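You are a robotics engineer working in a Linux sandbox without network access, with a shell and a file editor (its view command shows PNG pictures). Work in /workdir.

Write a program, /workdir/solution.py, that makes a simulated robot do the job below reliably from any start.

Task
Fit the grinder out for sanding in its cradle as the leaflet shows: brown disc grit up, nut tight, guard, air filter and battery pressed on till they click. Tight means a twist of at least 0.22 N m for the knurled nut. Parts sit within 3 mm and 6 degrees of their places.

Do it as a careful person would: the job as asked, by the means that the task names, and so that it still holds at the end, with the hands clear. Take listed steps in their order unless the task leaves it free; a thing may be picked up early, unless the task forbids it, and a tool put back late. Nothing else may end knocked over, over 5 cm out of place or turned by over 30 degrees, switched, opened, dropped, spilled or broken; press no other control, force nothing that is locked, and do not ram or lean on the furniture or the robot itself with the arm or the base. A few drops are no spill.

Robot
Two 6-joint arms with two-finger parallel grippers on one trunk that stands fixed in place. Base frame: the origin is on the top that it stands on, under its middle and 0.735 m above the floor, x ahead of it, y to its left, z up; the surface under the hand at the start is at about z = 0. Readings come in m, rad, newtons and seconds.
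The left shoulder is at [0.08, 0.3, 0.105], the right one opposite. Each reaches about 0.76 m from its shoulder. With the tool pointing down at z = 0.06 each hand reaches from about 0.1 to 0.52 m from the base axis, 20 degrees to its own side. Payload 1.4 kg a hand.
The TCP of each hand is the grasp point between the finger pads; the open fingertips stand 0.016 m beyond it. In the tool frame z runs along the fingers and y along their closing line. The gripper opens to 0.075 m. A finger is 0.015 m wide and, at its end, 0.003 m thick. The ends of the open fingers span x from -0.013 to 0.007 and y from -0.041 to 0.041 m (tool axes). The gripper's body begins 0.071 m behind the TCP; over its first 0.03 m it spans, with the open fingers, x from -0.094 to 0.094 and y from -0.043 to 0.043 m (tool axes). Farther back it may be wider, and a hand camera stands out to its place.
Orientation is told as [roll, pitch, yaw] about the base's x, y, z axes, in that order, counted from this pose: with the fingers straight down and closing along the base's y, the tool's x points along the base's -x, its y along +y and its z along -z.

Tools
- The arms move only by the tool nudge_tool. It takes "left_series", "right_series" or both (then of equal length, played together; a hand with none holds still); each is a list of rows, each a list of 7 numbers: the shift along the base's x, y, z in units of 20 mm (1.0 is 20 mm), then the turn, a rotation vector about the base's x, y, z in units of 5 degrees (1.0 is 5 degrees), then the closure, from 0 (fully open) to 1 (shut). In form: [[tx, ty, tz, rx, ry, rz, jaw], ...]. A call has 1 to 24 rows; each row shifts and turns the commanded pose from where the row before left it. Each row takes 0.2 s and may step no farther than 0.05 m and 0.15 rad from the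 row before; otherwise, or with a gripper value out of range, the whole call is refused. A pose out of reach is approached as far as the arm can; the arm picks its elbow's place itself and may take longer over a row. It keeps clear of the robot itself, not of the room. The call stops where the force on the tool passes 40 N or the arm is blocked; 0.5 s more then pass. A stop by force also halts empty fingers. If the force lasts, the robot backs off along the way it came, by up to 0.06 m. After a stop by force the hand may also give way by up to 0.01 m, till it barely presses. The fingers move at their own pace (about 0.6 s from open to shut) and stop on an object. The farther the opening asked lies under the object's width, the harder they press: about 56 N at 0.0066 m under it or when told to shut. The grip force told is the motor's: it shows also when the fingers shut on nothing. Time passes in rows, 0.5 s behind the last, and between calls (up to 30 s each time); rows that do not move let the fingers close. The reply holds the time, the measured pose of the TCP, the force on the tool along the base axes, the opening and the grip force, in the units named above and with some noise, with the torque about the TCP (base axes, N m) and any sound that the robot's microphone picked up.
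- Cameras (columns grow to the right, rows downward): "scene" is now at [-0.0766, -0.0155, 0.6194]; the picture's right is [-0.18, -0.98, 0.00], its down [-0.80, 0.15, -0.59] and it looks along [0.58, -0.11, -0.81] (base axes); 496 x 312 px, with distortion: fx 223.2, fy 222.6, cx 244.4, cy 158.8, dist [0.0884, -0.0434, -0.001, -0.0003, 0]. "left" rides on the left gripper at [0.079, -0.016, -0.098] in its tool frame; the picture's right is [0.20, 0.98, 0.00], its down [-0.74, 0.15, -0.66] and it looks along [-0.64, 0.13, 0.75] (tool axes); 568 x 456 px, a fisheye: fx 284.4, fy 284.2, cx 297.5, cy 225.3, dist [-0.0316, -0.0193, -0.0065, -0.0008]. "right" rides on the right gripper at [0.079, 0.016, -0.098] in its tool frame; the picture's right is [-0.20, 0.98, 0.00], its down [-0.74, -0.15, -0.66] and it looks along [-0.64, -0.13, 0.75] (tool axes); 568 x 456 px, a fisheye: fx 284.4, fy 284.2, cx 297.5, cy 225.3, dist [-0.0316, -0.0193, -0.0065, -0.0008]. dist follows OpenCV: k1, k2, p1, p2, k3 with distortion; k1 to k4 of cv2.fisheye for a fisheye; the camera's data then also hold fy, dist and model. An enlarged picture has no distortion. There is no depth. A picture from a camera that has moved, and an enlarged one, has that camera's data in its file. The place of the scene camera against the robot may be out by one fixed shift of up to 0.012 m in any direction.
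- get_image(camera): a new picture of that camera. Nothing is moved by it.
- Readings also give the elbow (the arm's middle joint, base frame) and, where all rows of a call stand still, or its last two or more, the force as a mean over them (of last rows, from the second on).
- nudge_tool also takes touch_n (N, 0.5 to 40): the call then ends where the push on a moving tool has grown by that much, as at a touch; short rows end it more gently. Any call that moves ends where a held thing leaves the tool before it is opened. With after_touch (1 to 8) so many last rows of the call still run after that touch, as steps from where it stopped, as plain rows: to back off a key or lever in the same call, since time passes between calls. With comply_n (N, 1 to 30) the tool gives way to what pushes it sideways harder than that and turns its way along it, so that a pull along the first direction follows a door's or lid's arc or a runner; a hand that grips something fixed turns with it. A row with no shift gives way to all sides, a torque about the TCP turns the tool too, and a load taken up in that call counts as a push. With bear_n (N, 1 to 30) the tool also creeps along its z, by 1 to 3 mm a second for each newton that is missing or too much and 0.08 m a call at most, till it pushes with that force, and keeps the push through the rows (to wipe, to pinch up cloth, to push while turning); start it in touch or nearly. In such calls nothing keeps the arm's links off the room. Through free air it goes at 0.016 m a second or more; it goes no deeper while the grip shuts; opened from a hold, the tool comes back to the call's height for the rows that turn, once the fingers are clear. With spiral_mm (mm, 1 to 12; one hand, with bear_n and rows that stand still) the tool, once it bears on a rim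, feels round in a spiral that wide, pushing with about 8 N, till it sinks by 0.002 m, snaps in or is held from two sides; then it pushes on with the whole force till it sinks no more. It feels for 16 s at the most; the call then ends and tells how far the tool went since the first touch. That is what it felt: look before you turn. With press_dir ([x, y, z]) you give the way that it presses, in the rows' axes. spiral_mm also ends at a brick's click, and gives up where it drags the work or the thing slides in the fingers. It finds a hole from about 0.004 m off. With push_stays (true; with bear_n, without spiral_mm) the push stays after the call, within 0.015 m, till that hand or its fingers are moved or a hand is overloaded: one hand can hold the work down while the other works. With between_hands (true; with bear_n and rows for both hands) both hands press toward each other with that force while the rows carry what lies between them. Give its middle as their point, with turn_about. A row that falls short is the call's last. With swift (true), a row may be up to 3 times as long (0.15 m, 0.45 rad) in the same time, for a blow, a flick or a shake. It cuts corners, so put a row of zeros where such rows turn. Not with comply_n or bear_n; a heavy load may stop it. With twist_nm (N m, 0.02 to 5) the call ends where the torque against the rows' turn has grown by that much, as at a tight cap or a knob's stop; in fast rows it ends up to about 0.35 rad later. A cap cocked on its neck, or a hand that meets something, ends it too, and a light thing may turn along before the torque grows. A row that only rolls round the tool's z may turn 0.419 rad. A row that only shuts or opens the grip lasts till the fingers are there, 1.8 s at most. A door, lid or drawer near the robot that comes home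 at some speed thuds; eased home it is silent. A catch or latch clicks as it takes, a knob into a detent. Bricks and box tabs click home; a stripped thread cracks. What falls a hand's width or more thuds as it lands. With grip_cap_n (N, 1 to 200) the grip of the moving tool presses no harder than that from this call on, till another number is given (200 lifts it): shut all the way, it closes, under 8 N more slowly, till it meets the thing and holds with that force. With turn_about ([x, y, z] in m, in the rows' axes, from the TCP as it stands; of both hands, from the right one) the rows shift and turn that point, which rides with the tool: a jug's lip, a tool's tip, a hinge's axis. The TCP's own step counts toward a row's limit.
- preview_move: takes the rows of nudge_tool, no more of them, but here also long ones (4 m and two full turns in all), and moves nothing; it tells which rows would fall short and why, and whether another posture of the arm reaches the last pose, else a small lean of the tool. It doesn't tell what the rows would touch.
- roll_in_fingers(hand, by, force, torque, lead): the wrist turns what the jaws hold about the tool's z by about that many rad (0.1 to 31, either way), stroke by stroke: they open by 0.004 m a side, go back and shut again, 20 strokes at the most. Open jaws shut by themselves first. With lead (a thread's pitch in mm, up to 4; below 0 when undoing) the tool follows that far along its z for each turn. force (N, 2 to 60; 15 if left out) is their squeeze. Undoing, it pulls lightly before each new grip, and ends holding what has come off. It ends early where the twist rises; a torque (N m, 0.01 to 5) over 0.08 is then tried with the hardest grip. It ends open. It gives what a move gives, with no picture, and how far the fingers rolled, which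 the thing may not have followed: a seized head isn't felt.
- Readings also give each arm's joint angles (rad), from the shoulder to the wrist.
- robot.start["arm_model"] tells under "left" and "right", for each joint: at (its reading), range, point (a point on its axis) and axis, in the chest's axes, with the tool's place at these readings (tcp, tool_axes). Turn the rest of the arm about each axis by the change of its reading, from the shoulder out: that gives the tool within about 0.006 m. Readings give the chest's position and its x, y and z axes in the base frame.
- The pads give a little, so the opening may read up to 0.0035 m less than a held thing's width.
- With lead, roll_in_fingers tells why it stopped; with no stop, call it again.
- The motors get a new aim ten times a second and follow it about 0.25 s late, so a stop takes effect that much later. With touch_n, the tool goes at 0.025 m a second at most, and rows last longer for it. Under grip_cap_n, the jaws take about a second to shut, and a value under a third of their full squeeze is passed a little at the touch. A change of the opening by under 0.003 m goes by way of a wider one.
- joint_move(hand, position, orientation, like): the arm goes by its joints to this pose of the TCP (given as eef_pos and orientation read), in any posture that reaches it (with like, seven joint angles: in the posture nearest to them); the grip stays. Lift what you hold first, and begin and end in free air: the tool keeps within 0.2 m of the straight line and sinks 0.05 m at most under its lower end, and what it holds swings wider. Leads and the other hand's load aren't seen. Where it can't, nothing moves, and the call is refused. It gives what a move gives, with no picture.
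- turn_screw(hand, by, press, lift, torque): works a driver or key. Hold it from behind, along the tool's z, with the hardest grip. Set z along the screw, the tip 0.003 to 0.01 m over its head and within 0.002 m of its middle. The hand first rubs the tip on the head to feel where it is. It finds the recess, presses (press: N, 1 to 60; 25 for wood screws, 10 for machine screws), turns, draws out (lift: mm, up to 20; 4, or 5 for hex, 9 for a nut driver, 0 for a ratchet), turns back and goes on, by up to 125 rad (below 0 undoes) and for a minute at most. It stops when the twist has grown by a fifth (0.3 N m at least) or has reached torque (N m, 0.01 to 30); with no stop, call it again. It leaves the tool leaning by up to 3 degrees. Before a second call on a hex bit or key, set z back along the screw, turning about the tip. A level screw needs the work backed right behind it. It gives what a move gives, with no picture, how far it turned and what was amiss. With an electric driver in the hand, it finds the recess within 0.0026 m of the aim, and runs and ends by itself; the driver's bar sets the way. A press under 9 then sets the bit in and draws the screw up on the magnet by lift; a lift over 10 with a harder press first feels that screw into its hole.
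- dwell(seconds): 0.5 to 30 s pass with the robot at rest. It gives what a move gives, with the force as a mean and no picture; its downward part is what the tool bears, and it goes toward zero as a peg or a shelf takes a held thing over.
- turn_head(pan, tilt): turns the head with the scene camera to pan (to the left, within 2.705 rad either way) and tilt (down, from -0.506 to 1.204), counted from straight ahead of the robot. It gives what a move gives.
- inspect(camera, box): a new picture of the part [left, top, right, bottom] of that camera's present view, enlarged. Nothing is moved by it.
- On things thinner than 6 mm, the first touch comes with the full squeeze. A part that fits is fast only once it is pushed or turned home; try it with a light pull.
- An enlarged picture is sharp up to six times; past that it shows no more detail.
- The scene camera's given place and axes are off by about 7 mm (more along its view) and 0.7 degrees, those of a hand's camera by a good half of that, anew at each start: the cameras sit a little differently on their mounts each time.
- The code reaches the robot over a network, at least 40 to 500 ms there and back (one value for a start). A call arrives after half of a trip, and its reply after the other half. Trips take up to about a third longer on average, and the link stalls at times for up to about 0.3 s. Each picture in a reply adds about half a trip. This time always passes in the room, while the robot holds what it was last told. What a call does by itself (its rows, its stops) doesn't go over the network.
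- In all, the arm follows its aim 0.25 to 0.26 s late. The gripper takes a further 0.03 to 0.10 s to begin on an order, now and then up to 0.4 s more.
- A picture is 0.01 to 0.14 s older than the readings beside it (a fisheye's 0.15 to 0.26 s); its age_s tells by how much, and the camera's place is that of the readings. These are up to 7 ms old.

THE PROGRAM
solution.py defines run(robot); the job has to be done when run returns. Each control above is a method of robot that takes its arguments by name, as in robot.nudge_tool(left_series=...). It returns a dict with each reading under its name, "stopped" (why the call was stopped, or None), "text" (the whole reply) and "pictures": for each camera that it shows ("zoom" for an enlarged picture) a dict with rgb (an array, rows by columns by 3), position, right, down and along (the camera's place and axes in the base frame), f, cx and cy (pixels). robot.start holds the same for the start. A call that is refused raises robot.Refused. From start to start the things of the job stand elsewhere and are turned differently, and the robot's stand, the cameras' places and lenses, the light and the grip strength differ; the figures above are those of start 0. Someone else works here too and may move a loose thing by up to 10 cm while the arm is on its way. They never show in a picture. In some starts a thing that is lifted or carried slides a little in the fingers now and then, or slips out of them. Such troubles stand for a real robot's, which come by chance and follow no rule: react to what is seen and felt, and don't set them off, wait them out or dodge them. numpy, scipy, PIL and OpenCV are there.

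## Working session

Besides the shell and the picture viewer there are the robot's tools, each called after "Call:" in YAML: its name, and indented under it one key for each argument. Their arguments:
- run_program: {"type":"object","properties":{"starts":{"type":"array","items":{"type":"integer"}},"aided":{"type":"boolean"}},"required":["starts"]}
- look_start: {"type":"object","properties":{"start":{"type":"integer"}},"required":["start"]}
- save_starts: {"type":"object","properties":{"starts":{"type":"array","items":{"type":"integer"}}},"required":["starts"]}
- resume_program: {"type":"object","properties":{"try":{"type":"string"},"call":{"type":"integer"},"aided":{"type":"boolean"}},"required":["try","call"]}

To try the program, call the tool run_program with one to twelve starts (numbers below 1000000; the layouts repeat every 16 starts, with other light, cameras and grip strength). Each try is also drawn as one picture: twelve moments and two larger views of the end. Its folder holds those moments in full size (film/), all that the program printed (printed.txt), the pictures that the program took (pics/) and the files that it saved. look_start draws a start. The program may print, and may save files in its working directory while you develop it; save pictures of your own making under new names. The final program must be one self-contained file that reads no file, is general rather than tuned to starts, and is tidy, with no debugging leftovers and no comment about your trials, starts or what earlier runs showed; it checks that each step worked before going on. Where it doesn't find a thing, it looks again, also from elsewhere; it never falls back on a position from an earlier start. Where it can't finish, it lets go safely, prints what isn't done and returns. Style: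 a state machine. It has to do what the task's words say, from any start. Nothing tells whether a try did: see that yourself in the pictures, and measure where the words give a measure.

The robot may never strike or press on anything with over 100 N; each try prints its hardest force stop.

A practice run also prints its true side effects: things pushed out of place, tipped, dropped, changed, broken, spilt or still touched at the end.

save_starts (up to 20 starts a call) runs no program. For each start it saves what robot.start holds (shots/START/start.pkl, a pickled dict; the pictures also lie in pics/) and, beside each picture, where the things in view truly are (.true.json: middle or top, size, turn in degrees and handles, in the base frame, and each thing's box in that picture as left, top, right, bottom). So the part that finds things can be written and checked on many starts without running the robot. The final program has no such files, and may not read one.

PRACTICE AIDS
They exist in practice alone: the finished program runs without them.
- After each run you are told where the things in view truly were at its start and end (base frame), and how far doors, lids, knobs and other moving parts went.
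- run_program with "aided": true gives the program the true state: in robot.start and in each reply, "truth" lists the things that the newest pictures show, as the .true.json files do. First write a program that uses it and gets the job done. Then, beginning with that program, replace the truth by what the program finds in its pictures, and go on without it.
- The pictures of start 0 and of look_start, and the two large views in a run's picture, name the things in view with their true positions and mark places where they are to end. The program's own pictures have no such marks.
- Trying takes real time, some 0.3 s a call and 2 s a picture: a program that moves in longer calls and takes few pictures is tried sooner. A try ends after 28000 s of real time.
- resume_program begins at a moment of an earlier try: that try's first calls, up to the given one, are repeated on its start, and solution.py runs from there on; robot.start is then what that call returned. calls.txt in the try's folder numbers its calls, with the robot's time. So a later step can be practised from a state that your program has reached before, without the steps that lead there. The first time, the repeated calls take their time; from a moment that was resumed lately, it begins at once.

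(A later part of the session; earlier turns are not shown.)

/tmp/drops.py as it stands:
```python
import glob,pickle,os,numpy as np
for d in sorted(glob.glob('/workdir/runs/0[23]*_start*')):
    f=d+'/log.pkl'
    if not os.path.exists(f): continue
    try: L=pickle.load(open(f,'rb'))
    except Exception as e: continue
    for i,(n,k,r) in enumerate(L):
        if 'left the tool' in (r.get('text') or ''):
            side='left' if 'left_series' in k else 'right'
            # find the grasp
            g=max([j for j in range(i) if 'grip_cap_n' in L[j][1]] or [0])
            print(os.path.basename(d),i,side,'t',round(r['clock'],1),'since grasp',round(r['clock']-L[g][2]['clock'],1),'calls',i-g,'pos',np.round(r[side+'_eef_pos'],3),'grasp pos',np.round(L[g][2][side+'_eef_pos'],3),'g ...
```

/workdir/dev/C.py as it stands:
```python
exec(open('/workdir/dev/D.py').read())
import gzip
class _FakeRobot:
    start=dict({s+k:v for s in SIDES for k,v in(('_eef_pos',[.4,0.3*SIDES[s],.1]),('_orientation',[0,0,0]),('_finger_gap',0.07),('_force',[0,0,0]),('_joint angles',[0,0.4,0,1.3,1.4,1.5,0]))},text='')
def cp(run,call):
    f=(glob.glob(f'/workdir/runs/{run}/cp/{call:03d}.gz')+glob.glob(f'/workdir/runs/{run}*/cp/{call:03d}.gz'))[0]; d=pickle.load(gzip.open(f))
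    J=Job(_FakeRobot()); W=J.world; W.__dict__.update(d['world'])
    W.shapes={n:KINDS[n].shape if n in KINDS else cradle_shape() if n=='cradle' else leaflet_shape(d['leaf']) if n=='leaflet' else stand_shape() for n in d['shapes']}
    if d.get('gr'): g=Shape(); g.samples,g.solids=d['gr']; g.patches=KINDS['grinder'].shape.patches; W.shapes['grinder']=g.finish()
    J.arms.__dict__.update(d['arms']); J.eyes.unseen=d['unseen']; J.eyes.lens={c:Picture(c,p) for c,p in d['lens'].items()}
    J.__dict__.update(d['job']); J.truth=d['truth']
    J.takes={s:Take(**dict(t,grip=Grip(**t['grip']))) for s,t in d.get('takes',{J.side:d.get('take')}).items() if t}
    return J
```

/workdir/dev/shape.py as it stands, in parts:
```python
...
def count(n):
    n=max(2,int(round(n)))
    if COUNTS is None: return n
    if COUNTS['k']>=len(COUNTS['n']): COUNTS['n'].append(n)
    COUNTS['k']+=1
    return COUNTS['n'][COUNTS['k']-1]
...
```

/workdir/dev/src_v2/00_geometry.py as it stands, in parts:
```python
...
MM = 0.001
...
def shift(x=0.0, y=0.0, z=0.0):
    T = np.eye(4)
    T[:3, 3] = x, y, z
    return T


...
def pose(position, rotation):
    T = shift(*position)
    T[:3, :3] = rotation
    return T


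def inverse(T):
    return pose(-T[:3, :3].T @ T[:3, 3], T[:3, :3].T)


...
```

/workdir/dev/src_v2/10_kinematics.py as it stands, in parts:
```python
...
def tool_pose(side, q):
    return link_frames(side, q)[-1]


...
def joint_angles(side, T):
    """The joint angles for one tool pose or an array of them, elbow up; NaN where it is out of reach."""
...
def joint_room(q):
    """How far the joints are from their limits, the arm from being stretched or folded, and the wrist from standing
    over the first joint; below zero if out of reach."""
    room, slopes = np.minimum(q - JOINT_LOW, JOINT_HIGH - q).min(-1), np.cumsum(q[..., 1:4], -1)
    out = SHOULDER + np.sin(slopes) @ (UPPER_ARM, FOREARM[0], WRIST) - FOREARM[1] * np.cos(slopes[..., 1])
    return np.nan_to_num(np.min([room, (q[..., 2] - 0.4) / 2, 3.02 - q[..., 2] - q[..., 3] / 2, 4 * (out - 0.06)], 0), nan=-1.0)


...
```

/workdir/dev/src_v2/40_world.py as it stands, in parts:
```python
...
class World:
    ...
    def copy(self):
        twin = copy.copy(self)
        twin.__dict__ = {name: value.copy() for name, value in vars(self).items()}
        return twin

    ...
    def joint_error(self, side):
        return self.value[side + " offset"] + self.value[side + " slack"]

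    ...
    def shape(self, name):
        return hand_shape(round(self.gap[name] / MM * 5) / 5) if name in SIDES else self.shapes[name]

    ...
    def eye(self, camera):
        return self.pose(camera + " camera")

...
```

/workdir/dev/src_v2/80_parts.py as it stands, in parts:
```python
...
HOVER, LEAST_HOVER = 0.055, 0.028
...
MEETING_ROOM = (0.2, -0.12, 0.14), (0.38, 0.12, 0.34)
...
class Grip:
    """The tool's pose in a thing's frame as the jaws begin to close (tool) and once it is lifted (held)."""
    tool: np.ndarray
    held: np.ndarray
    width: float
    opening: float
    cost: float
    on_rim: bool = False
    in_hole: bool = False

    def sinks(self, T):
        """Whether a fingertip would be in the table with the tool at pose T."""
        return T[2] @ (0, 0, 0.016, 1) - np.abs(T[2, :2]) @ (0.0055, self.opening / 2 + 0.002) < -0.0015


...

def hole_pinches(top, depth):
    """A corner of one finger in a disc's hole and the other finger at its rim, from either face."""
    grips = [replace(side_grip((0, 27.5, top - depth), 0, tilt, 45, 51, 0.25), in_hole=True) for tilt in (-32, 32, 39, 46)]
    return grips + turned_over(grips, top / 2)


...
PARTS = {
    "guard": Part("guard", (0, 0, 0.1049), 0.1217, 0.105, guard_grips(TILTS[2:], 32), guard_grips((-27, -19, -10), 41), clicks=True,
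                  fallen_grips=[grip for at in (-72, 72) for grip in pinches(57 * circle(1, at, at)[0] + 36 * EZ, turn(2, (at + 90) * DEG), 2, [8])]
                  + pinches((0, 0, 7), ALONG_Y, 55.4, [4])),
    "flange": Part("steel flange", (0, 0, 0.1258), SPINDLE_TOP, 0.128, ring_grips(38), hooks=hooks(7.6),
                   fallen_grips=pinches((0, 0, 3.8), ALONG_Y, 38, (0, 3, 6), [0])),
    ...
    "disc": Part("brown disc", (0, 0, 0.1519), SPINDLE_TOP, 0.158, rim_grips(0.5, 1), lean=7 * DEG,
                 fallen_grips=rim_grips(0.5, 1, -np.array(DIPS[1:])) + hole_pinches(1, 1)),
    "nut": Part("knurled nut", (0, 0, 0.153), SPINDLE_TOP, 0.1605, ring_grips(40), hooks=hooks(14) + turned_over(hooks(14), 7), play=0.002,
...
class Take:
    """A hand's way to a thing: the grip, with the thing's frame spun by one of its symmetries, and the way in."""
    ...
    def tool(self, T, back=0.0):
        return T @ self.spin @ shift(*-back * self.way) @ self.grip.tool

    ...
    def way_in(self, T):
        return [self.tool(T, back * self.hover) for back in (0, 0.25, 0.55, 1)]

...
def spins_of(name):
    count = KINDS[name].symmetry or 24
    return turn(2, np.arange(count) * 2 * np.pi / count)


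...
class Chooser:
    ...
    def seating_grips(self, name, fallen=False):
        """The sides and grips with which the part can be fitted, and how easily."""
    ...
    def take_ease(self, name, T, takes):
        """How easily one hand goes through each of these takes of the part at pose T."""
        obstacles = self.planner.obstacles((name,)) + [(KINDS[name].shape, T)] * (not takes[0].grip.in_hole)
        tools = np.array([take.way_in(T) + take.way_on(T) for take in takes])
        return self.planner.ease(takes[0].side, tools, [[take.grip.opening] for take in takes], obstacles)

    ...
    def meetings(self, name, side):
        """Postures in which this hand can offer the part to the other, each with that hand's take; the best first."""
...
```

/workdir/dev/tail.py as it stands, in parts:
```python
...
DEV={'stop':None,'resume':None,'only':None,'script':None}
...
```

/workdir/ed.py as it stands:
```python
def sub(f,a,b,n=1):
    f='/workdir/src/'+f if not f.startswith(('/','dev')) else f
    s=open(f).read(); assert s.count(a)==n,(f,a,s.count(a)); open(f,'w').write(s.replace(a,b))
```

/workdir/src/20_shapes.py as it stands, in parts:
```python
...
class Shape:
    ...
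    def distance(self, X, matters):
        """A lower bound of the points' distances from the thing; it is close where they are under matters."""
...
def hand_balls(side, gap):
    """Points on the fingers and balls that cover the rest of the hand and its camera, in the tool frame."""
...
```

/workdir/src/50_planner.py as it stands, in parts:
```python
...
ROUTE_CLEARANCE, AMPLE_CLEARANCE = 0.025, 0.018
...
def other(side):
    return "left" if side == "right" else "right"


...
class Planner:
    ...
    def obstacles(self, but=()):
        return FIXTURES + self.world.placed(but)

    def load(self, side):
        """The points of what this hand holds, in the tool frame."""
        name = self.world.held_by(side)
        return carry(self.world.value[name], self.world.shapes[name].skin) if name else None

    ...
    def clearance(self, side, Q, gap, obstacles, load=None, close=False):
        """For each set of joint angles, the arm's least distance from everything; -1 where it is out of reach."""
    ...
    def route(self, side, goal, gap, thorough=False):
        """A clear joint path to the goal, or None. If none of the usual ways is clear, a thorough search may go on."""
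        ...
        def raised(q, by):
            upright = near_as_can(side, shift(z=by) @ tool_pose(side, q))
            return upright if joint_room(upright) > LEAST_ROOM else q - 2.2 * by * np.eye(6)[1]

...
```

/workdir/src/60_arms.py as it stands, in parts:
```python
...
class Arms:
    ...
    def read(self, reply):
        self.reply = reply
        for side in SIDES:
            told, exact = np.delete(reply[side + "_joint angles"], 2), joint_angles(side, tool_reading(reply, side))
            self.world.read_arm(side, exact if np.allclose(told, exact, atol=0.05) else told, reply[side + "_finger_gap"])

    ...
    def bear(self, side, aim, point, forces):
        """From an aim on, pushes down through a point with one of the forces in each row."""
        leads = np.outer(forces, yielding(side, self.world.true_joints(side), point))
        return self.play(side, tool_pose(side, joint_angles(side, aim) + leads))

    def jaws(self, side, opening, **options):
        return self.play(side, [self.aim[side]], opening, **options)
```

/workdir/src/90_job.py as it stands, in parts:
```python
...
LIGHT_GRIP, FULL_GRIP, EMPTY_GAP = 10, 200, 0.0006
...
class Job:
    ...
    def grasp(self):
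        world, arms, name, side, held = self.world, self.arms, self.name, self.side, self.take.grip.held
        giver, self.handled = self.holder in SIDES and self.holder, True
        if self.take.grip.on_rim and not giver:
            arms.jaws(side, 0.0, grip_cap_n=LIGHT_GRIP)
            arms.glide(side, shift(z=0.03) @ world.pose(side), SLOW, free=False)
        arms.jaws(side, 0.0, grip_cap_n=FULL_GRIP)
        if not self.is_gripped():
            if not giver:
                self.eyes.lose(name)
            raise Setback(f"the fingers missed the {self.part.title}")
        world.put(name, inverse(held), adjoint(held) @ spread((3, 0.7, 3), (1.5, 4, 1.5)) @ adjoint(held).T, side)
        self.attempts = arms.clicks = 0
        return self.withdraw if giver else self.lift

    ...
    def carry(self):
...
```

```bash
cd /workdir; cat src/50_planner.py src/60_arms.py
```

```text
# ---------------------------------------------------------------------------------------------------------------------
# Clearance and routes. Joint angles here are the true ones.
# ---------------------------------------------------------------------------------------------------------------------

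PARK = np.array([-0.5, -0.1, 1.1, 1.2, np.pi / 2, 0.0])
JOINT_REACH = np.array([0.5, 0.5, 0.45, 0.25, 0.2, 0.12])
ROUTE_CLEARANCE, AMPLE_CLEARANCE = 0.025, 0.018
CRUISING_HEIGHT = 0.14
FINGER_WEIGHT = 2.5
LEAST_ROOM, AMPLE_ROOM = 0.07, 0.2


def bounds_shape():
    """The far end and the sides of the bench, which the arms keep out of."""
    s = Shape()
    s.block((615, -900, 0), (900, 900, 200))
    s.block((730, -900, 0), (900, 900, 900))
    for side in (-1, 1):
        s.block((-300, side * 790, 0), (900, side * 900, 900))
    return s.finish()


FIXTURES = [(pillar_shape(62, 700), np.eye(4)), (bounds_shape(), np.eye(4)),
            *((arm_foot_shape(), shift(*base_of(side)[:2])) for side in SIDES)]


def other(side):
    return "left" if side == "right" else "right"


def dense(points, step=0.008):
    """The joint path through these points, cut so fine that no part of the arm goes much more than a step."""
    path = [points[0]]
        count = max(1, int(np.ceil(norm((b - a) * JOINT_REACH) / step)))
        path += list(np.linspace(a, b, count + 1)[1:])


def near_as_can(side, T):
    """The joint angles for a tool pose, drawn in where it is too far and tilted outward where it is too high."""
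    outward, steps = unit((T[:3, 3] - base_of(side)) * (1, 1, 0)), np.array(sorted(lattice(range(20), range(16)), key=sum))
    poses = np.tile(T, (len(steps), 1, 1))
    poses[:, :3, 3] -= 0.006 * steps[:, :1] * outward
    poses[:, :3, :3] = Rotation.from_rotvec(3 * DEG * steps[:, 1:] * np.cross(outward, EZ)).as_matrix() @ T[:3, :3]
    Q, low, high = joint_angles(side, poses), JOINT_LOW + LEAST_ROOM + 0.02, JOINT_HIGH - LEAST_ROOM - 0.02
    return np.clip(Q[np.argmax((Q[:, 2] > 0.56) & (Q[:, 3] < high[3]))], low, high)


def grown_path(start, goal, is_clear):
    """Grows a tree of clear ways from either end, by random steps, till the two can be joined; None if they cannot."""
    random, trees = np.random.default_rng(0), ([[start]], [[goal]])
    for k in range(1200):
        tree, far_tree = trees[k % 2], trees[1 - k % 2]
        way = tree[max(random.integers(len(tree), size=2))]
        step = way[-1] + random.normal(0, random.choice((0.01, 0.03, 0.08)), 6) / JOINT_REACH
        if is_clear(way[-1], step):
            tree.append([*way, step])
            nearest = min(far_tree, key=lambda far: norm((far[-1] - step) * JOINT_REACH))
            if is_clear(step, nearest[-1]):
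                return dense((tree[-1] + nearest[::-1])[::1 - 2 * (k % 2)])
    return None


def ball_gaps(centres, radii, balls):
    return (norm(centres[:, :, None] - balls[..., None, :, :3], axis=-1) - radii[:, None] - balls[..., None, :, 3]).min((1, 2))


class Planner:
    def __init__(self, world):
        self.world = world

    def obstacles(self, but=()):
        return FIXTURES + self.world.placed(but)

    def load(self, side):
        """The points of what this hand holds, in the tool frame."""
        name = self.world.held_by(side)
        return carry(self.world.value[name], self.world.shapes[name].skin) if name else None

    def far_arm(self, side):
        """The other arm as balls and shapes. Unless it holds something, it is taken to be parked."""
        world, far = self.world, other(side)
        name = world.held_by(far)
        if name:
            return world.balls(far), [(world.shape(thing), world.pose(thing)) for thing in (far, name)]
        hand = np.r_[carry(tool_pose(far, PARK), np.array([[0, 0, -0.07]]))[0], 0.12]
        return np.vstack([arm_balls(far, PARK), hand]), []

    @staticmethod
    def distance(X, radii, obstacles, close=False):
        """The least distance of each set of balls. In close work, that of the fingers counts several times."""
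        fine = close & (radii == 0)
        distance = X[..., 2] + 0.01 * fine
        for shape, T in obstacles:
            near = norm(X - carry(T, shape.middle[None]), axis=-1) < shape.reach + radii + ROUTE_CLEARANCE
            matters = np.broadcast_to(radii + ROUTE_CLEARANCE, near.shape)[near]
            distance[near] = np.minimum(distance[near], shape.distance(carry(inverse(T), X[near]), matters))
        return ((distance - radii) * np.where(fine, FINGER_WEIGHT, 1)).min(-1)

    @staticmethod
    def edge_distance(tools, gap, obstacles, wanted, matters):
        """The hand's distance from the things' edges, which may be thin enough to pass between its points."""
        distance, tools = np.ones(len(tools)), tools[wanted]
        edges = np.vstack([carry(T, shape.P) for shape, T in obstacles])
        edges = edges[norm(edges[:, None] - tools[::20, :3, 3], axis=2).min(1, initial=1) < 0.14]
        X = (edges - tools[:, None, :3, 3]) @ tools[:, :3, :3]
        distance[wanted] = hand_shape(round(gap / MM)).distance(X, matters).min(1, initial=1)
        return distance

    def clearance(self, side, Q, gap, obstacles, load=None, close=False):
        """For each set of joint angles, the arm's least distance from everything; -1 where it is out of reach."""
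        result = np.full(len(Q), -1.0)
        reached = np.flatnonzero(joint_room(Q) > LEAST_ROOM)
        hand, (far_arm, far_shapes) = hand_balls(side, round(gap / MM)), self.far_arm(side)
        obstacles = obstacles + far_shapes
        for part in np.split(reached, range(300, len(reached), 300)) if len(reached) else ():
            frames = link_frames(side, Q[part])
            groups = {link: carry(frames[link], balls[:, :3]) for link, balls in {**LINK_BALLS, 6: hand}.items()}
            X = np.concatenate([groups[link] for link in (2, 3, 4, 6)], 1)
            radii = np.concatenate([LINK_BALLS[2], LINK_BALLS[3], LINK_BALLS[4], hand])[:, 3]
            least = np.minimum(self.distance(X, radii, obstacles, close), ball_gaps(X[:, ::2], radii[::2], far_arm))
            own = np.concatenate([np.insert(groups[link], 3, LINK_BALLS[link][:, 3], 2) for link in (1, 2)], 1)
            least = np.minimum(least, ball_gaps(groups[6][:, ::-7], hand[::-7, 3], own) + 0.012)
            weight, wanted = (FINGER_WEIGHT, least > 0) if close else (1, (least > 0) & (least < ROUTE_CLEARANCE))
            if wanted.any():
                least = np.minimum(least, weight * self.edge_distance(frames[6], gap, obstacles, wanted, AMPLE_CLEARANCE / weight))
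            if load is not None:
                least = np.minimum(least, self.distance(carry(frames[6], load), np.zeros(len(load)), obstacles, close))
            result[part] = np.minimum(least, ROUTE_CLEARANCE)
        return result

    def ease(self, side, tools, gaps, obstacles):
        """For each row of tool poses, from 0 (cannot be passed through) to 1 (with room to spare everywhere)."""
        Q = joint_angles(side, tools)
        gaps = np.broadcast_to(gaps, Q.shape[:2])
        ease = np.clip((joint_room(Q).min(1) - LEAST_ROOM) / AMPLE_ROOM, 0, 1)
        for k, gap in product(range(Q.shape[1]), np.unique(gaps)):
            rows = (ease > 0) & (gaps[:, k] == gap)
            clearance = self.clearance(side, Q[rows, k], gap, obstacles, close=True)
            ease[rows] = np.clip(clearance / AMPLE_CLEARANCE, 0, ease[rows])
        return ease

    def route(self, side, goal, gap, thorough=False):
        """A clear joint path to the goal, or None. If none of the usual ways is clear, a thorough search may go on."""
        start, obstacles, load = self.world.true_joints(side), self.obstacles(), self.load(side)
        start = np.clip(start, JOINT_LOW + LEAST_ROOM + 0.01, JOINT_HIGH - LEAST_ROOM - 0.01)
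        ends = np.array([start, goal])
        at_ends, end_tips = self.clearance(side, ends, gap, obstacles, load), tool_pose(side, ends)[:, :3, 3]
        if at_ends[1] < 0.002:
            return None

        def is_clear(points, share):
            path = dense(points, 0.012)
            tips = tool_pose(side, path)[:, :3, 3]
            funnels = end_tips[:, 2] + 1.5 * norm(tips[:, None, :2] - end_tips[:, :2], axis=2) - 0.015
            if (tips[:, 2] < np.minimum(funnels.min(1), CRUISING_HEIGHT)).any():
                return False
            from_ends = norm((path[:, None] - ends) * JOINT_REACH, axis=2)
            needed = np.minimum((at_ends + 0.15 * from_ends).min(1), ROUTE_CLEARANCE - 0.002)
            needed -= 0.0015 + (1 - share) * np.abs(needed)
            return all((self.clearance(side, path[k::4], gap, obstacles, load) >= needed[k::4]).all() for k in (2, 0, 1, 3))

        def raised(q, by):
            upright = near_as_can(side, shift(z=by) @ tool_pose(side, q))
            return upright if joint_room(upright) > LEAST_ROOM else q - 2.2 * by * np.eye(6)[1]

        def length(points):
            return norm(np.diff(points, axis=0) * JOINT_REACH, axis=1).sum()

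        ups, downs = ([raised(q, by) for by in (0.0, 0.03, 0.06, 0.1, 0.15, 0.2)] for q in ends)
        ways = [[start, up, down, goal] for up, down in product(ups, downs)]
        ways += [[start, up, np.r_[start[0], PARK[1:]], np.r_[goal[0], PARK[1:]], down, goal]
                 for up, down in product(ups[:4], downs[:4])]
        backs = [near_as_can(side, tool_pose(side, start) @ shift(z=-by)) for by in (0.025, 0.05)]
        ways += [[start, back, raised(back, by), down, goal] for back, by, down in product(backs, (0.06, 0.12, 0.18), downs[:3])]
        ways += [[start, ups[1], (start + goal + PARK) / 3 + detour, downs[1], goal]
                 for detour in np.random.default_rng(0).normal(0, 0.4, (40, 6))]
        ways = sorted(product(map(np.array, ways), (1, 0.6)), key=lambda way: length(way[0]) - 0.6 * way[1])
        path = next((dense(way) for way, share in ways if is_clear(way, share)), None)
        return grown_path(start, goal, lambda *points: is_clear(points, 0.5)) if path is None and thorough else path

    def legs(self, side, path, gap):
        """Cuts a path into its tight beginning, its roomy middle and its tight end."""
        roomy = np.flatnonzero(self.clearance(side, path, gap, self.obstacles(), self.load(side)) > AMPLE_CLEARANCE)
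        first, last = roomy[[0, -1]] if len(roomy) > 4 else (0, 0)
        return np.split(path[1:], (first, len(path) if last == len(path) - 1 else max(first, last - 2)))


# ---------------------------------------------------------------------------------------------------------------------
# Moving the arms
# ---------------------------------------------------------------------------------------------------------------------

STIFFNESS = np.array([60, 60, 60, 30, 8, 8])
LEAST_MOTION = np.array([8, 10, 12, 16, 16, 20]) * 1e-3
MOST_SAG = np.array([15, 30, 35, 35, 40, 30]) * 1e-3
SWINGING, BRISK, STEADY, SLOW = 0.045, 0.035, 0.012, 0.004
MOST_MISS, MOST_FRICTION = 0.05, 20


class Setback(Exception):
    """A step did not go as planned."""


def friction(q):
    """By how much each joint trails its aim as it goes; the shoulder does so the more, the more it bears."""
    return np.array([7, max(9, 16 + 19 * np.sin(q[1])), 17.5, 17.5, 14.5, 13.5]) * 1e-3


def yielding(side, q, point):
    """By how much the joints' aims have to lead for each newton that is to push down through a point."""
    return -np.r_[EZ, np.cross(point, EZ)] @ joint_twists(side, q) / STIFFNESS


class Arms:
    """Each joint trails its aim by its friction, against its way of going, and by a sag that is measured on the go."""

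    def __init__(self, robot, world):
        self.robot, self.world = robot, world
        self.read(robot.start)
        self.aim = {side: tool_reading(robot.start, side) for side in SIDES}
        self.opening = dict(world.gap)
        self.going = {side: np.zeros(6) for side in SIDES}
        self.sag = {side: np.zeros(6) for side in SIDES}
        self.clicks, self.strayed = 0, set()

    def read(self, reply):
        self.reply = reply
        for side in SIDES:
            told, exact = np.delete(reply[side + "_joint angles"], 2), joint_angles(side, tool_reading(reply, side))
            self.world.read_arm(side, exact if np.allclose(told, exact, atol=0.05) else told, reply[side + "_finger_gap"])

    def row(self, side, aim, opening):
        turned = Rotation.from_matrix(aim[:3, :3] @ self.aim[side][:3, :3].T).as_rotvec()
        moved, self.aim[side] = aim[:3, 3] - self.aim[side][:3, 3], aim
        self.opening[side] = opening
        return [*map(float, moved / 0.02), *map(float, turned / (5 * DEG)), float(np.clip(1 - opening / FULL_GAP, 0, 1))]

    def play(self, side, aims, openings=None, **options):
        """Sends the aims as rows; tells why the call was stopped, if it was."""
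        openings = np.broadcast_to(self.opening[side] if openings is None else openings, len(aims))
        for first in range(0, len(aims), 24):
            before, rows = self.aim[side], [self.row(side, *pair) for pair in list(zip(aims, openings))[first:first + 24]]
            try:
                self.read(self.robot.nudge_tool(**{side + "_series": rows}, **options))
            except self.robot.Refused as refusal:
                self.aim[side] = before
                raise Setback(f"a move was refused ({refusal})") from refusal
            self.clicks += any(sound in self.reply["text"] for sound in ("click", "snap"))
            if self.reply["stopped"] or "out of reach" in self.reply["text"]:
                self.aim[side], self.going[side] = tool_reading(self.reply, side), np.zeros(6)
                self.strayed.add(side)
                if self.reply["stopped"] or first + 24 < len(aims):
                    return self.reply["stopped"] or "out of reach"
        return None

    def aims_for(self, side, points, pace, push=0.0):
        """Aims that lead the arm along a true joint path, easing in and out, while the tool pushes down."""
        path = dense(np.asarray(points), 0.002) - self.world.joint_error(side)
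        tools = tool_pose(side, path)
        turned = Rotation.from_matrix(tools[1:, :3, :3] @ np.swapaxes(tools[:-1, :3, :3], 1, 2)).magnitude()
        rows = np.maximum(norm(np.diff(path, axis=0) * JOINT_REACH, axis=1) / pace, turned / min(3 * pace + 0.005, 0.135))
        rows = np.r_[0, np.cumsum(np.maximum(rows, norm(np.diff(tools[:, :3, 3], axis=0), axis=1) / pace))]
        count = int(np.ceil(rows[-1])) + 2
        speeds = np.minimum(1, np.minimum((np.arange(count) + 1) / 2, (count - np.arange(count)) / 3))
        marks = np.cumsum(speeds) / speeds.sum() * rows[-1]
        aims, turning_point = [], path[0]
        for q in np.array([np.interp(marks, rows, joint) for joint in path.T]).T:
            moves = np.abs(q - turning_point) > 0.0015
            self.going[side] = np.where(moves, np.sign(q - turning_point), self.going[side])
            turning_point = np.where(moves, q, turning_point)
            lead = self.sag[side] + friction(q) * self.going[side] + push * yielding(side, q, tool_pose(side, q)[:3, 3])
            aim = tool_pose(side, np.clip(q + lead, JOINT_LOW + 0.01, JOINT_HIGH - 0.01))
            last = aims[-1] if aims else self.aim[side]
            step = to_twist(inverse(last) @ aim)
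            parts = int(max(norm(step[:3]) / 0.047, norm(step[3:]) / 0.143)) + 1
            aims += [between(last, aim, (k + 1) / parts) for k in range(parts)]
        return aims

    def measure_sag(self, side, weights):
        q = self.world.joints[side]
        sag = joint_angles(side, self.aim[side]) - q - friction(q) * self.going[side]
        change = weights * np.abs(self.going[side]) * np.nan_to_num(sag - self.sag[side])
        self.sag[side] = np.clip(self.sag[side] + change, -MOST_SAG, MOST_SAG)

    def follow(self, side, points, pace=BRISK, opening=None, free=True, push=0.0, **options):
        """Follows a true joint path from where the arm is. After a free move the sag is measured anew,
        unless the arm has been held up: then it goes back the way it came."""
        if not np.isfinite(points).all():
            raise Setback("a pose is out of reach")
        points = np.array([self.world.true_joints(side), *points])
        aims = self.aims_for(side, points, pace, push)
        stopped = self.play(side, aims, opening, **options)
        if stopped or not free:
            return stopped
        misses = (self.world.pose(side) - tool_pose(side, points[-1]), tool_reading(self.reply, side) - self.aim[side])
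        if min(norm(miss[:3, 3]) for miss in misses) > MOST_MISS or norm(self.reply[side + "_force"]) > MOST_FRICTION:
            if side not in self.strayed:
                self.play(side, self.aims_for(side, points[:-14:-1], STEADY))
            raise Setback("the arm met something")
        self.measure_sag(side, np.ptp(points, axis=0) > 0.6 * LEAST_MOTION)
        return None

    def straight(self, side, start, goal):
        """The true joint path along the straight way between two tool poses."""
        step = to_twist(inverse(start) @ goal)
        count = int(max(norm(step[:3]) / 0.01, norm(step[3:]) / 0.05)) + 1
        return joint_angles(side, np.array([between(start, goal, (k + 1) / count) for k in range(count)]))

    def glide(self, side, goal, pace=STEADY, **options):
        return self.follow(side, self.straight(side, self.world.pose(side), goal), pace, **options)

    def run_up(self, side, goal, way):
        """The joint angles from which every joint has a definite way to go as the tool comes along this vector."""
        end = joint_angles(side, goal)
        motion = end - joint_angles(side, shift(*-way) @ goal)
        direction = np.where(np.abs(motion) > 0.002, np.sign(motion), np.where(self.going[side] < 0, -1, 1))
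        return end - direction * np.maximum(np.abs(motion), LEAST_MOTION)

    def settle(self, side, goal, way=-0.008 * EZ):
        """Comes to a pose exactly. Friction bars small corrections, so it backs off and comes in again."""
        start, end = self.run_up(side, goal, way), joint_angles(side, goal)
        before = self.world.true_joints(side)
        aims = self.aims_for(side, [before, start], STEADY) + self.aims_for(side, [start, end], SLOW)
        if self.play(side, aims) or norm((tool_reading(self.reply, side) - self.aim[side])[:3, 3]) > MOST_MISS:
            raise Setback("the hand was stopped")
        self.measure_sag(side, 0.7)

    def home_in(self, side, goal, way=-0.008 * EZ):
        for tolerance in (0.002, 0.002, 0.003, 0.0045):
            self.settle(side, goal, way)
            if norm((self.world.pose(side) - goal)[:3, 3]) < tolerance:
                return
        raise Setback("the hand does not get to its place")

    def renew_aim(self, side):
        """A stop leaves the robot with an aim that is not known exactly; in free air, this gives it a known one.
        An arm that has got into an odd posture is parked."""
        if side in self.strayed:
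            q = self.world.joints[side]
            q = q if np.allclose(joint_angles(side, tool_pose(side, q)), q, atol=0.01) else PARK
            aim = tool_pose(side, q)
            angles = Rotation.from_matrix((aim @ FINGERS_DOWN)[:3, :3]).as_euler("xyz")
            with suppress(self.robot.Refused):
                self.read(self.robot.joint_move(hand=side, position=aim[:3, 3].tolist(), orientation=angles.tolist(), like=np.insert(q, 2, 0).tolist()))
                self.aim[side], self.going[side] = aim, np.zeros(6)
                self.strayed.remove(side)

    def bear(self, side, aim, point, forces):
        """From an aim on, pushes down through a point with one of the forces in each row."""
        leads = np.outer(forces, yielding(side, self.world.true_joints(side), point))
        return self.play(side, tool_pose(side, joint_angles(side, aim) + leads))

    def jaws(self, side, opening, **options):
        return self.play(side, [self.aim[side]], opening, **options)
```

```bash
cd /workdir; cat > dev/meet.py <<'EOF'
exec(open('/workdir/dev/C.py').read())
import time
for run,call in (('042_start136',222),('042_start132',319),('042_start132',364),('042_start132',388),('042_start139',249),('042_start140',400),('042_start140',424),('042_start136',291)):
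    J=cp(run,call); W=J.world; C=J.chooser; name='disc'; side=J.side; taker=other(side)
    t=time.time(); ms=list(C.meetings(name,side)); 
    hold=inverse(W.value[name])
    print(run,call,side,'meetings',len(ms),f'{time.time()-t:.1f}s','tool z in disc',hold[:3,2],'tcp',hold[:3,3]*1000,'gap',W.gap[side])
    seating={id(grip): ease for hand, grip, ease in C.seating_grips(name) if hand == taker}
    print('   seating',len(seating),[ (hand) for hand, grip, ease in C.seating_grips(name)].count(side))
    for joints,take in ms[:2]: print('   ',take.direct,take.score,take.ease, J.planner.route(side,joints,W.gap[side]) is not None)
EOF
python3 dev/meet.py
```

```text
042_start136 222 left meetings 3 2.8s tool z in disc [ 0.5443  0.0101 -0.8389] tcp [-3.9445 27.2933 15.1613] gap 0.043
   seating 12 96
    True 1.8679411700683508 0.29960176703583014 True
    True 1.7557709776878494 0.3293040240997839 True
042_start132 319 left meetings 0 3.3s tool z in disc [ 0.8    -0.0096 -0.6   ] tcp [-14.0712  28.0224  14.6592] gap 0.0422
   seating 0 90
042_start132 364 left meetings 0 3.1s tool z in disc [ 0.53    0.0073 -0.8479] tcp [-3.4564 27.4918 16.5084] gap 0.0421
   seating 0 90
042_start132 388 left meetings 0 3.3s tool z in disc [ 0.5227  0.0048 -0.8525] tcp [-4.4977 27.6132 16.663 ] gap 0.0421
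   seating 0 90
042_start139 249 left meetings 0 3.2s tool z in disc [ 0.6369  0.0049 -0.771 ] tcp [-5.8632 27.5891 13.877 ] gap 0.0427
   seating 0 84
042_start140 400 left meetings 0 3.2s tool z in disc [ 0.5233  0.0151 -0.852 ] tcp [-3.1368 27.2199 14.6451] gap 0.0428
   seating 18 96
042_start140 424 left meetings 0 3.0s tool z in disc [ 0.551  -0.0077 -0.8345] tcp [-2.9575 27.8203 14.0427] gap 0.0426
   seating 18 96
042_start136 291 left meetings 2 2.9s tool z in disc [ 0.5218  0.0025 -0.853 ] tcp [-3.7974 27.3616 16.4726] gap 0.0424
   seating 12 96
    True 1.7694517265833618 0.5789421883692623 True
    True 1.878825441117892 1.0 True
```

```bash
cd /workdir; cat > dev/meet.py <<'EOF'
exec(open('/workdir/dev/C.py').read())
import time
def meetings(self, name, side):
        world, part, taker, up = self.world, PARTS[name], other(side), shift(z=1.0)
        hold, seating = inverse(world.value[name]), {id(grip): ease for hand, grip, ease in self.seating_grips(name) if hand == taker}
        takes = []
        for grip in (grip for grip in (*part.grips, *part.spare_grips) if np.allclose(grip.tool, grip.held)):
            some = [Take(taker, grip, spin, grip.tool[:3, 2], 0, id(grip) in seating) for spin in spins_of(name)]
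            hand, tools = hand_balls(taker, round(grip.opening / MM)), np.array([take.way_in(up) for take in some])
            gaps = self.planner.distance(carry(tools, hand[:, :3]), hand[:, 3], [(world.shape(side), up @ hold)], True).min(1)
            takes += [replace(take, score=min(gap / AMPLE_CLEARANCE, 1) + 0.7 * take.direct + seating.get(id(grip), 0) - grip.cost)
                      for take, gap in zip(some, gaps) if gap > 0.3 * AMPLE_CLEARANCE]
        print('takes',len(takes))
        takes = sorted(takes, key=lambda take: -take.score - self.random.normal(0, 0.1))[:120]
        places = np.tile(np.eye(4), (30000, 1, 1))
        places[:, :3, :3] = Rotation.from_quat(self.random.normal(size=(len(places), 4))).as_matrix()
        places[:, :3, 3] = self.random.uniform(*MEETING_ROOM, (len(places), 3))
        rooms = joint_room(joint_angles(side, places[:, None] @ hold @ raised((0, -HOVER)))).min(1)
        print('places',(rooms>0.22).sum())
        places, rooms, options = places[rooms > 0.22][:1500], rooms[rooms > 0.22][:1500], []
        for take in takes:
            room = np.minimum(rooms, joint_room(joint_angles(taker, places[:, None] @ take.way_in(np.eye(4))[::3])).min(1))
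            scores = take.score + 4 * np.minimum(room, 0.35) - 3 * places[:, 2, 3]
            options += [(scores[k], places[k], take) for k in np.argsort(-scores)[:3] if room[k] > 0.15]
        print('options',len(options)); out=[]
        for _, T, take in sorted(options, key=lambda option: -option[0])[:80]:
            twin, joints = world.copy(), joint_angles(side, T @ hold)
            twin.joints[side] = joints - world.joint_error(side)
            take = replace(take, ease=Chooser(twin).take_ease(name, T, [take])[0])
            clear = self.planner.clearance(side, joints[None], world.gap[side], self.planner.obstacles(), self.planner.load(side))
            out.append((T[2,3],take.ease,clear[0]*1000,T[0,3],T[1,3]))
        print(np.round(np.array(out)[:24].T,2))
for run,call in (('042_start136',222),('042_start132',364),('042_start140',400)):
    J=cp(run,call); W=J.world; C=J.chooser; name='disc'; side=J.side; taker=other(side)
    meetings(C,name,side)
EOF
python3 dev/meet.py
```

```text
takes 356
places 1806
options 316
[[  0.14   0.14   0.14   0.14   0.14   0.14   0.14   0.14   0.14   0.14   0.14   0.14   0.14   0.14   0.14   0.15   0.15   0.14   0.14   0.14   0.15   0.15   0.15   0.15]
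 [  0.     0.     0.     0.     0.     1.     1.     0.     0.     0.     0.     0.     0.     0.     0.     0.     0.     1.     0.     0.     1.     0.     0.63   0.  ]
 [ 13.28  13.28  -5.18  -5.18   2.82   2.82   2.82   2.82   2.82  -6.53  -6.53  -6.57  -6.57  -6.57  16.91 -16.24 -16.24  -6.07  -6.07  -6.07  -7.58  -8.13  -5.55  -5.55]
 [  0.25   0.25   0.33   0.33   0.25   0.25   0.25   0.25   0.25   0.26   0.26   0.37   0.37   0.37   0.21   0.37   0.37   0.23   0.23   0.23   0.27   0.36   0.33   0.33]
 [  0.04   0.04   0.03   0.03   0.1    0.1    0.1    0.1    0.1    0.02   0.02   0.09   0.09   0.09   0.     0.03   0.03   0.04   0.04   0.04  -0.08   0.08   0.08   0.08]]
takes 353
places 1805
options 340
[[  0.14   0.14   0.14   0.14   0.14   0.14   0.14   0.14   0.14   0.14   0.14   0.14   0.14   0.14   0.14   0.14   0.14   0.14   0.14   0.14   0.14   0.14   0.14   0.14]
 [  1.     0.85   1.     0.     0.     0.33   1.     0.     0.53   0.19   0.     1.     0.19   0.     1.     0.51   0.25   0.98   0.     0.73   1.     1.     0.02   1.  ]
 [ -6.97  -6.97  -6.97  -6.97  -6.97  -6.97  -6.97  -6.97  -6.97  -6.97  -6.97  -6.97  -6.97  -6.97  -6.97  -6.97  -6.97  -6.97  -6.97  -6.97 -12.3  -12.3  -12.3  -12.3 ]
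 [  0.38   0.38   0.38   0.38   0.38   0.38   0.38   0.38   0.38   0.38   0.38   0.38   0.38   0.38   0.38   0.38   0.38   0.38   0.38   0.38   0.38   0.38   0.38   0.38]
 [  0.05   0.05   0.05   0.05   0.05   0.05   0.05   0.05   0.05   0.05   0.05   0.05   0.05   0.05   0.05   0.05   0.05   0.05   0.05   0.05  -0.1   -0.1   -0.1   -0.1 ]]
takes 352
places 1845
options 290
[[  0.14   0.14   0.14   0.14   0.14   0.14   0.14   0.14   0.14   0.14   0.15   0.15   0.15   0.15   0.15   0.15   0.15   0.15   0.15   0.15   0.15   0.15   0.15   0.15]
 [  0.     0.     1.     0.     0.44   0.     0.     1.     0.     0.44   0.     0.     0.     0.     0.16   0.     0.     0.     1.     0.     0.     1.     0.5    0.44]
 [ -5.9   -5.9   -5.9  -10.83 -10.83 -10.83  -2.09  -2.09 -23.28   5.48  -5.6   -5.6   -5.89  -5.89  -5.89  10.76   9.25 -16.07 -16.07  -9.63  -9.63  -5.56  -6.17  -6.17]
 [  0.31   0.31   0.31   0.31   0.31   0.31   0.35   0.35   0.27   0.38   0.29   0.29   0.34   0.34   0.34   0.28   0.34   0.36   0.36   0.36   0.36   0.33   0.37   0.37]
 [  0.06   0.06   0.06   0.02   0.02   0.02  -0.05  -0.05  -0.06  -0.07  -0.    -0.     0.08   0.08   0.08  -0.1   -0.09  -0.03  -0.03   0.07   0.07   0.03   0.     0.  ]]
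```

```bash
cd /workdir; cp -r src dev/src_v3; PYTHONPATH=. python3 - <<'EOF'
from ed import sub
sub('80_parts.py','''        places, rooms, options = places[rooms > 0.22][:1500], rooms[rooms > 0.22][:1500], []
        for take in takes:''','''        places, rooms, options = places[rooms > 0.22], rooms[rooms > 0.22], []
        clear = self.planner.clearance(side, joint_angles(side, places @ hold), world.gap[side], self.planner.obstacles(), self.planner.load(side))
        places, rooms = places[clear >= ROUTE_CLEARANCE], rooms[clear >= ROUTE_CLEARANCE]
        for take in takes:''')
sub('80_parts.py','''            clear = self.planner.clearance(side, joints[None], world.gap[side], self.planner.obstacles(), self.planner.load(side))
            if take.ease > 0.25 and clear[0] >= ROUTE_CLEARANCE:''','''            if take.ease > 0.25:''')
EOF
cat dev/D.py | head -20; cat > dev/meet.py <<'EOF'
exec(open('/workdir/dev/C.py').read())
import time
for run,call in (('042_start136',222),('042_start132',319),('042_start132',364),('042_start132',388),('042_start139',249),('042_start140',400),('042_start140',424),('042_start136',291)):
    J=cp(run,call); W=J.world; C=J.chooser; name='disc'; side=J.side; taker=other(side)
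    t=time.time(); ms=list(C.meetings(name,side)); 
    print(run,call,side,'meetings',len(ms),f'{time.time()-t:.1f}s')
    for joints,take in ms[:2]: print('   ',take.direct,take.score,take.ease,tool_pose(side,joints)[:3,3], J.planner.route(side,joints,W.gap[side]) is not None)
EOF
python3 dev/meet.py
```

```text
exec(open('/workdir/dev/L.py').read())
TN={'guard':'black guard','flange':'steel flange','nut':'knurled nut','pad':'red backing pad','disc':'brown sanding disc','blue disc':'blue sanding disc','filter':'orange air filter','battery':'battery pack'}
def survey(s):
    L=loadrun(7 if s<24 else 8,s); tr={}
    for n,k,d in L:
        for t in d.get('truth') or []: tr[t['name']]=t
    W=World(); last=[d for n,k,d in L if 'left_eef_pos' in d][-1]
    for h in SIDES: W.read_arm(h,joint_angles(h,tool_reading(last,h)),last[h+'_finger_gap'])
    Z=[d['pictures']['zoom'] for n,k,d in L if n=='inspect']; pic=Picture.joined([Picture('scene',z) for z in Z])
    W.put('scene camera',camera_pose(Z[0]),spread((6,6,12),0.6))
    return W,pic,tr
def true_pose(tr,k):
    t=tr[TN[k]]; return shift(*t['centre'][:2],t['foot_top_z'][0])@turn(2,t['yaw']*DEG)@shift({'guard':-.0095,'battery':-.002}.get(k,0))
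def overlay(W,pic,names,im=None,col=(0,255,0)):
    im=pic.rgb.copy() if im is None else im
    for n in names:
        T=W.relative(n,pic.camera+' camera')[0]
        u=pic.edges_of(W.shape(n),T,W.hider(W.eye(pic.camera),(n,),pic.camera))[0]
        for p in u: cv2.circle(im,tuple(int(round(v*16)) for v in p),12,col,-1,cv2.LINE_AA,4)
    return im
042_start136 222 left meetings 24 3.2s
    True 1.8679411700683508 0.35126817042885283 [ 0.3714 -0.0437  0.1702] True
    True 1.8679411700683508 0.29960176703583014 [ 0.3714 -0.0437  0.1702] True
042_start132 319 left meetings 50 3.2s
    False 1.0 1.0 [0.2455 0.0022 0.1469] True
    False 1.0 1.0 [0.2455 0.0022 0.1469] True
042_start132 364 left meetings 51 3.3s
    False 1.0 1.0 [0.2362 0.1334 0.1537] True
    False 1.0 1.0 [0.2362 0.1334 0.1537] True
042_start132 388 left meetings 59 3.3s
    False 1.0 1.0 [ 0.257  -0.0857  0.1587] True
    False 1.0 1.0 [ 0.2781 -0.023   0.1646] True
042_start139 249 left meetings 58 3.1s
    False 1.0 1.0 [0.2443 0.0457 0.1427] True
    False 1.0 1.0 [0.2443 0.0457 0.1427] True
042_start140 400 left meetings 24 3.0s
    True 1.9835352754634792 0.9835671713664398 [0.2001 0.0374 0.1715] True
    True 1.9835352754634792 1.0 [0.2448 0.0271 0.1783] True
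042_start140 424 left meetings 20 3.0s
    True 1.9910815699936186 1.0 [0.212  0.0785 0.1717] True
    True 1.9910815699936186 1.0 [ 0.26   -0.0846  0.1582] True
042_start136 291 left meetings 31 3.0s
    True 1.878825441117892 1.0 [0.2118 0.0795 0.1741] True
    True 1.878825441117892 1.0 [ 0.3613 -0.0524  0.1855] True
```

```bash
cd /workdir; cat dev/slips.py; grep -l "left the tool\|leaves the tool\|slipped" runs/0[23][0-9]_start*/dev.txt runs/04[01]_start*/dev.txt 2>/dev/null | head -0; python3 dev/slips.py 2>&1 | tail -40 | cut -c1-200
```

```text
import glob,re,collections,sys
N=collections.Counter(); S=[]
for f in sorted(glob.glob('/workdir/runs/0[2-9]*/dev.txt')):
    cur=None; forced=False; gap=0; st=''; L=open(f).read().split('\n')
    for k,l in enumerate(L):
        m=re.search(r"== (\w+) \['(\w+)'\].* gap ([-\d.]+)",l)
        if m:
            if m[1]=='lift': gap=float(m[3]); N[m[2]+('44' if m[2]=='battery' and gap<50 else '')]+=1; forced=False; held=True
            if m[1]=='take_stock' and st in('lift','carry','align','insert','set_aside','hand_over') and not forced and float(m[3])<0.3 and (m[2]!='disc' or 'left the' in ''.join(L[k-4:k])):
                S.append((f.split('/')[3],l[1:4],m[2],gap,st))
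            st=m[1]
        if 'DROPPED' in l: forced=True
print(N)
for s in S: print(*s)
Counter({'guard': 127, 'pad': 104, 'flange': 95, 'disc': 82, 'nut': 81, 'filter': 78, 'battery': 60, 'battery44': 48})
035_start34  55 flange 34.0 carry
035_start37 101 pad 8.5 lift
035_start43 113 flange 36.3 lift
037_start61 582 battery 43.4 lift
038_start87 385 battery 61.8 lift
039_start104 344 disc 43.1 lift
039_start107 572 battery 44.0 lift
039_start107 618 battery 43.6 carry
039_start108 418 nut 39.1 carry
039_start110 167 pad 8.1 lift
039_start110 342 nut 39.1 lift
039_start110 546 battery 61.5 lift
039_start112 165 pad 44.4 lift
039_start112 206 pad 42.7 lift
039_start112 227 pad 43.6 lift
042_start132 118 pad 44.4 lift
042_start133 143 pad 44.0 hand_over
042_start134  82 flange 36.5 carry
042_start135 190 pad 43.5 lift
042_start135 211 pad 43.9 lift
042_start138 316 disc 42.0 hand_over
042_start139 274 disc 42.6 lift
042_start140 376 disc 42.6 lift
```

```bash
cd /workdir; python3 dev/drops.py 042 | cut -c1-220
```

```text
start132 4
   disc    FAIL  225-452 drop@250 (495 249 1) t0 sb8 SHPSHPSHPSHPSHP
   nut     FAIL  452-554 drop@466 (501 -27 7) t180 sb8 DDDDD
start133 5
   pad     FAIL  101-244 drop@116 (326 313 9) t0 sb8 SH
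   disc    FAIL  244-396 drop@326 (479 -83 1) t180 sb8 SHP
start134 6
   disc    ?     248-333 drop@None None sb4 
start135 7
   disc    ?     283-361 drop@None None sb4 
start136 8
start137 9
   pad     ?     130-233 drop@142 (318 155 50) t111 sb5 
start138 10
   pad     FAIL  111-189 drop@125 (600 593 9) t0 sb8 
   disc    FAIL  189-334 drop@293 (538 435 1) t180 sb8 SHSH
start139 11
   disc    FAIL  204-370 drop@229 (402 331 34) t41 sb8 SHSHP
start140 12
start141 13
   pad     ?     103-228 drop@117 (400 150 45) t67 sb5 
start142 14
   pad     ?     114-244 drop@129 (373 -116 163) t60 sb5 
start144 0
   pad     ?     83-215 drop@97 (325 159 30) t39 sb5 
```

```bash
cd /workdir; PYTHONPATH=. python3 - <<'EOF'
from ed import sub
sub('80_parts.py','''    """The tool's pose in a thing's frame as the jaws begin to close (tool) and once it is lifted (held)."""''','''    """The tool's pose in a thing's frame as the jaws begin to close (tool) and once it is lifted (held).
    With a push, both fingertips are first brought down on the table."""''')
sub('80_parts.py','''    in_hole: bool = False

    def sinks''','''    in_hole: bool = False
    push: float = 0.0

    def sinks''')
sub('80_parts.py','''def hole_pinches(top, depth):''','''def hole_pinches(top, depth, push=0.0):''')
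sub('80_parts.py','''45, 51, 0.25), in_hole=True)''','''45, 51, 0.25), in_hole=True, push=push)''')
sub('80_parts.py','''hole_pinches(1, 1))''','''hole_pinches(1, 1, push=9))''')
sub('90_job.py','''        arms.jaws(side, 0.0, grip_cap_n=FULL_GRIP)
''','''        if self.take.grip.push:
            arms.bear(side, arms.aim[side], world.pose(side)[:3, 3], np.linspace(0, self.take.grip.push, 5))
        arms.jaws(side, 0.0, grip_cap_n=FULL_GRIP)
''')
EOF
./go.py -c "DEV['cap']=3600"
```

```text
(no output)
```

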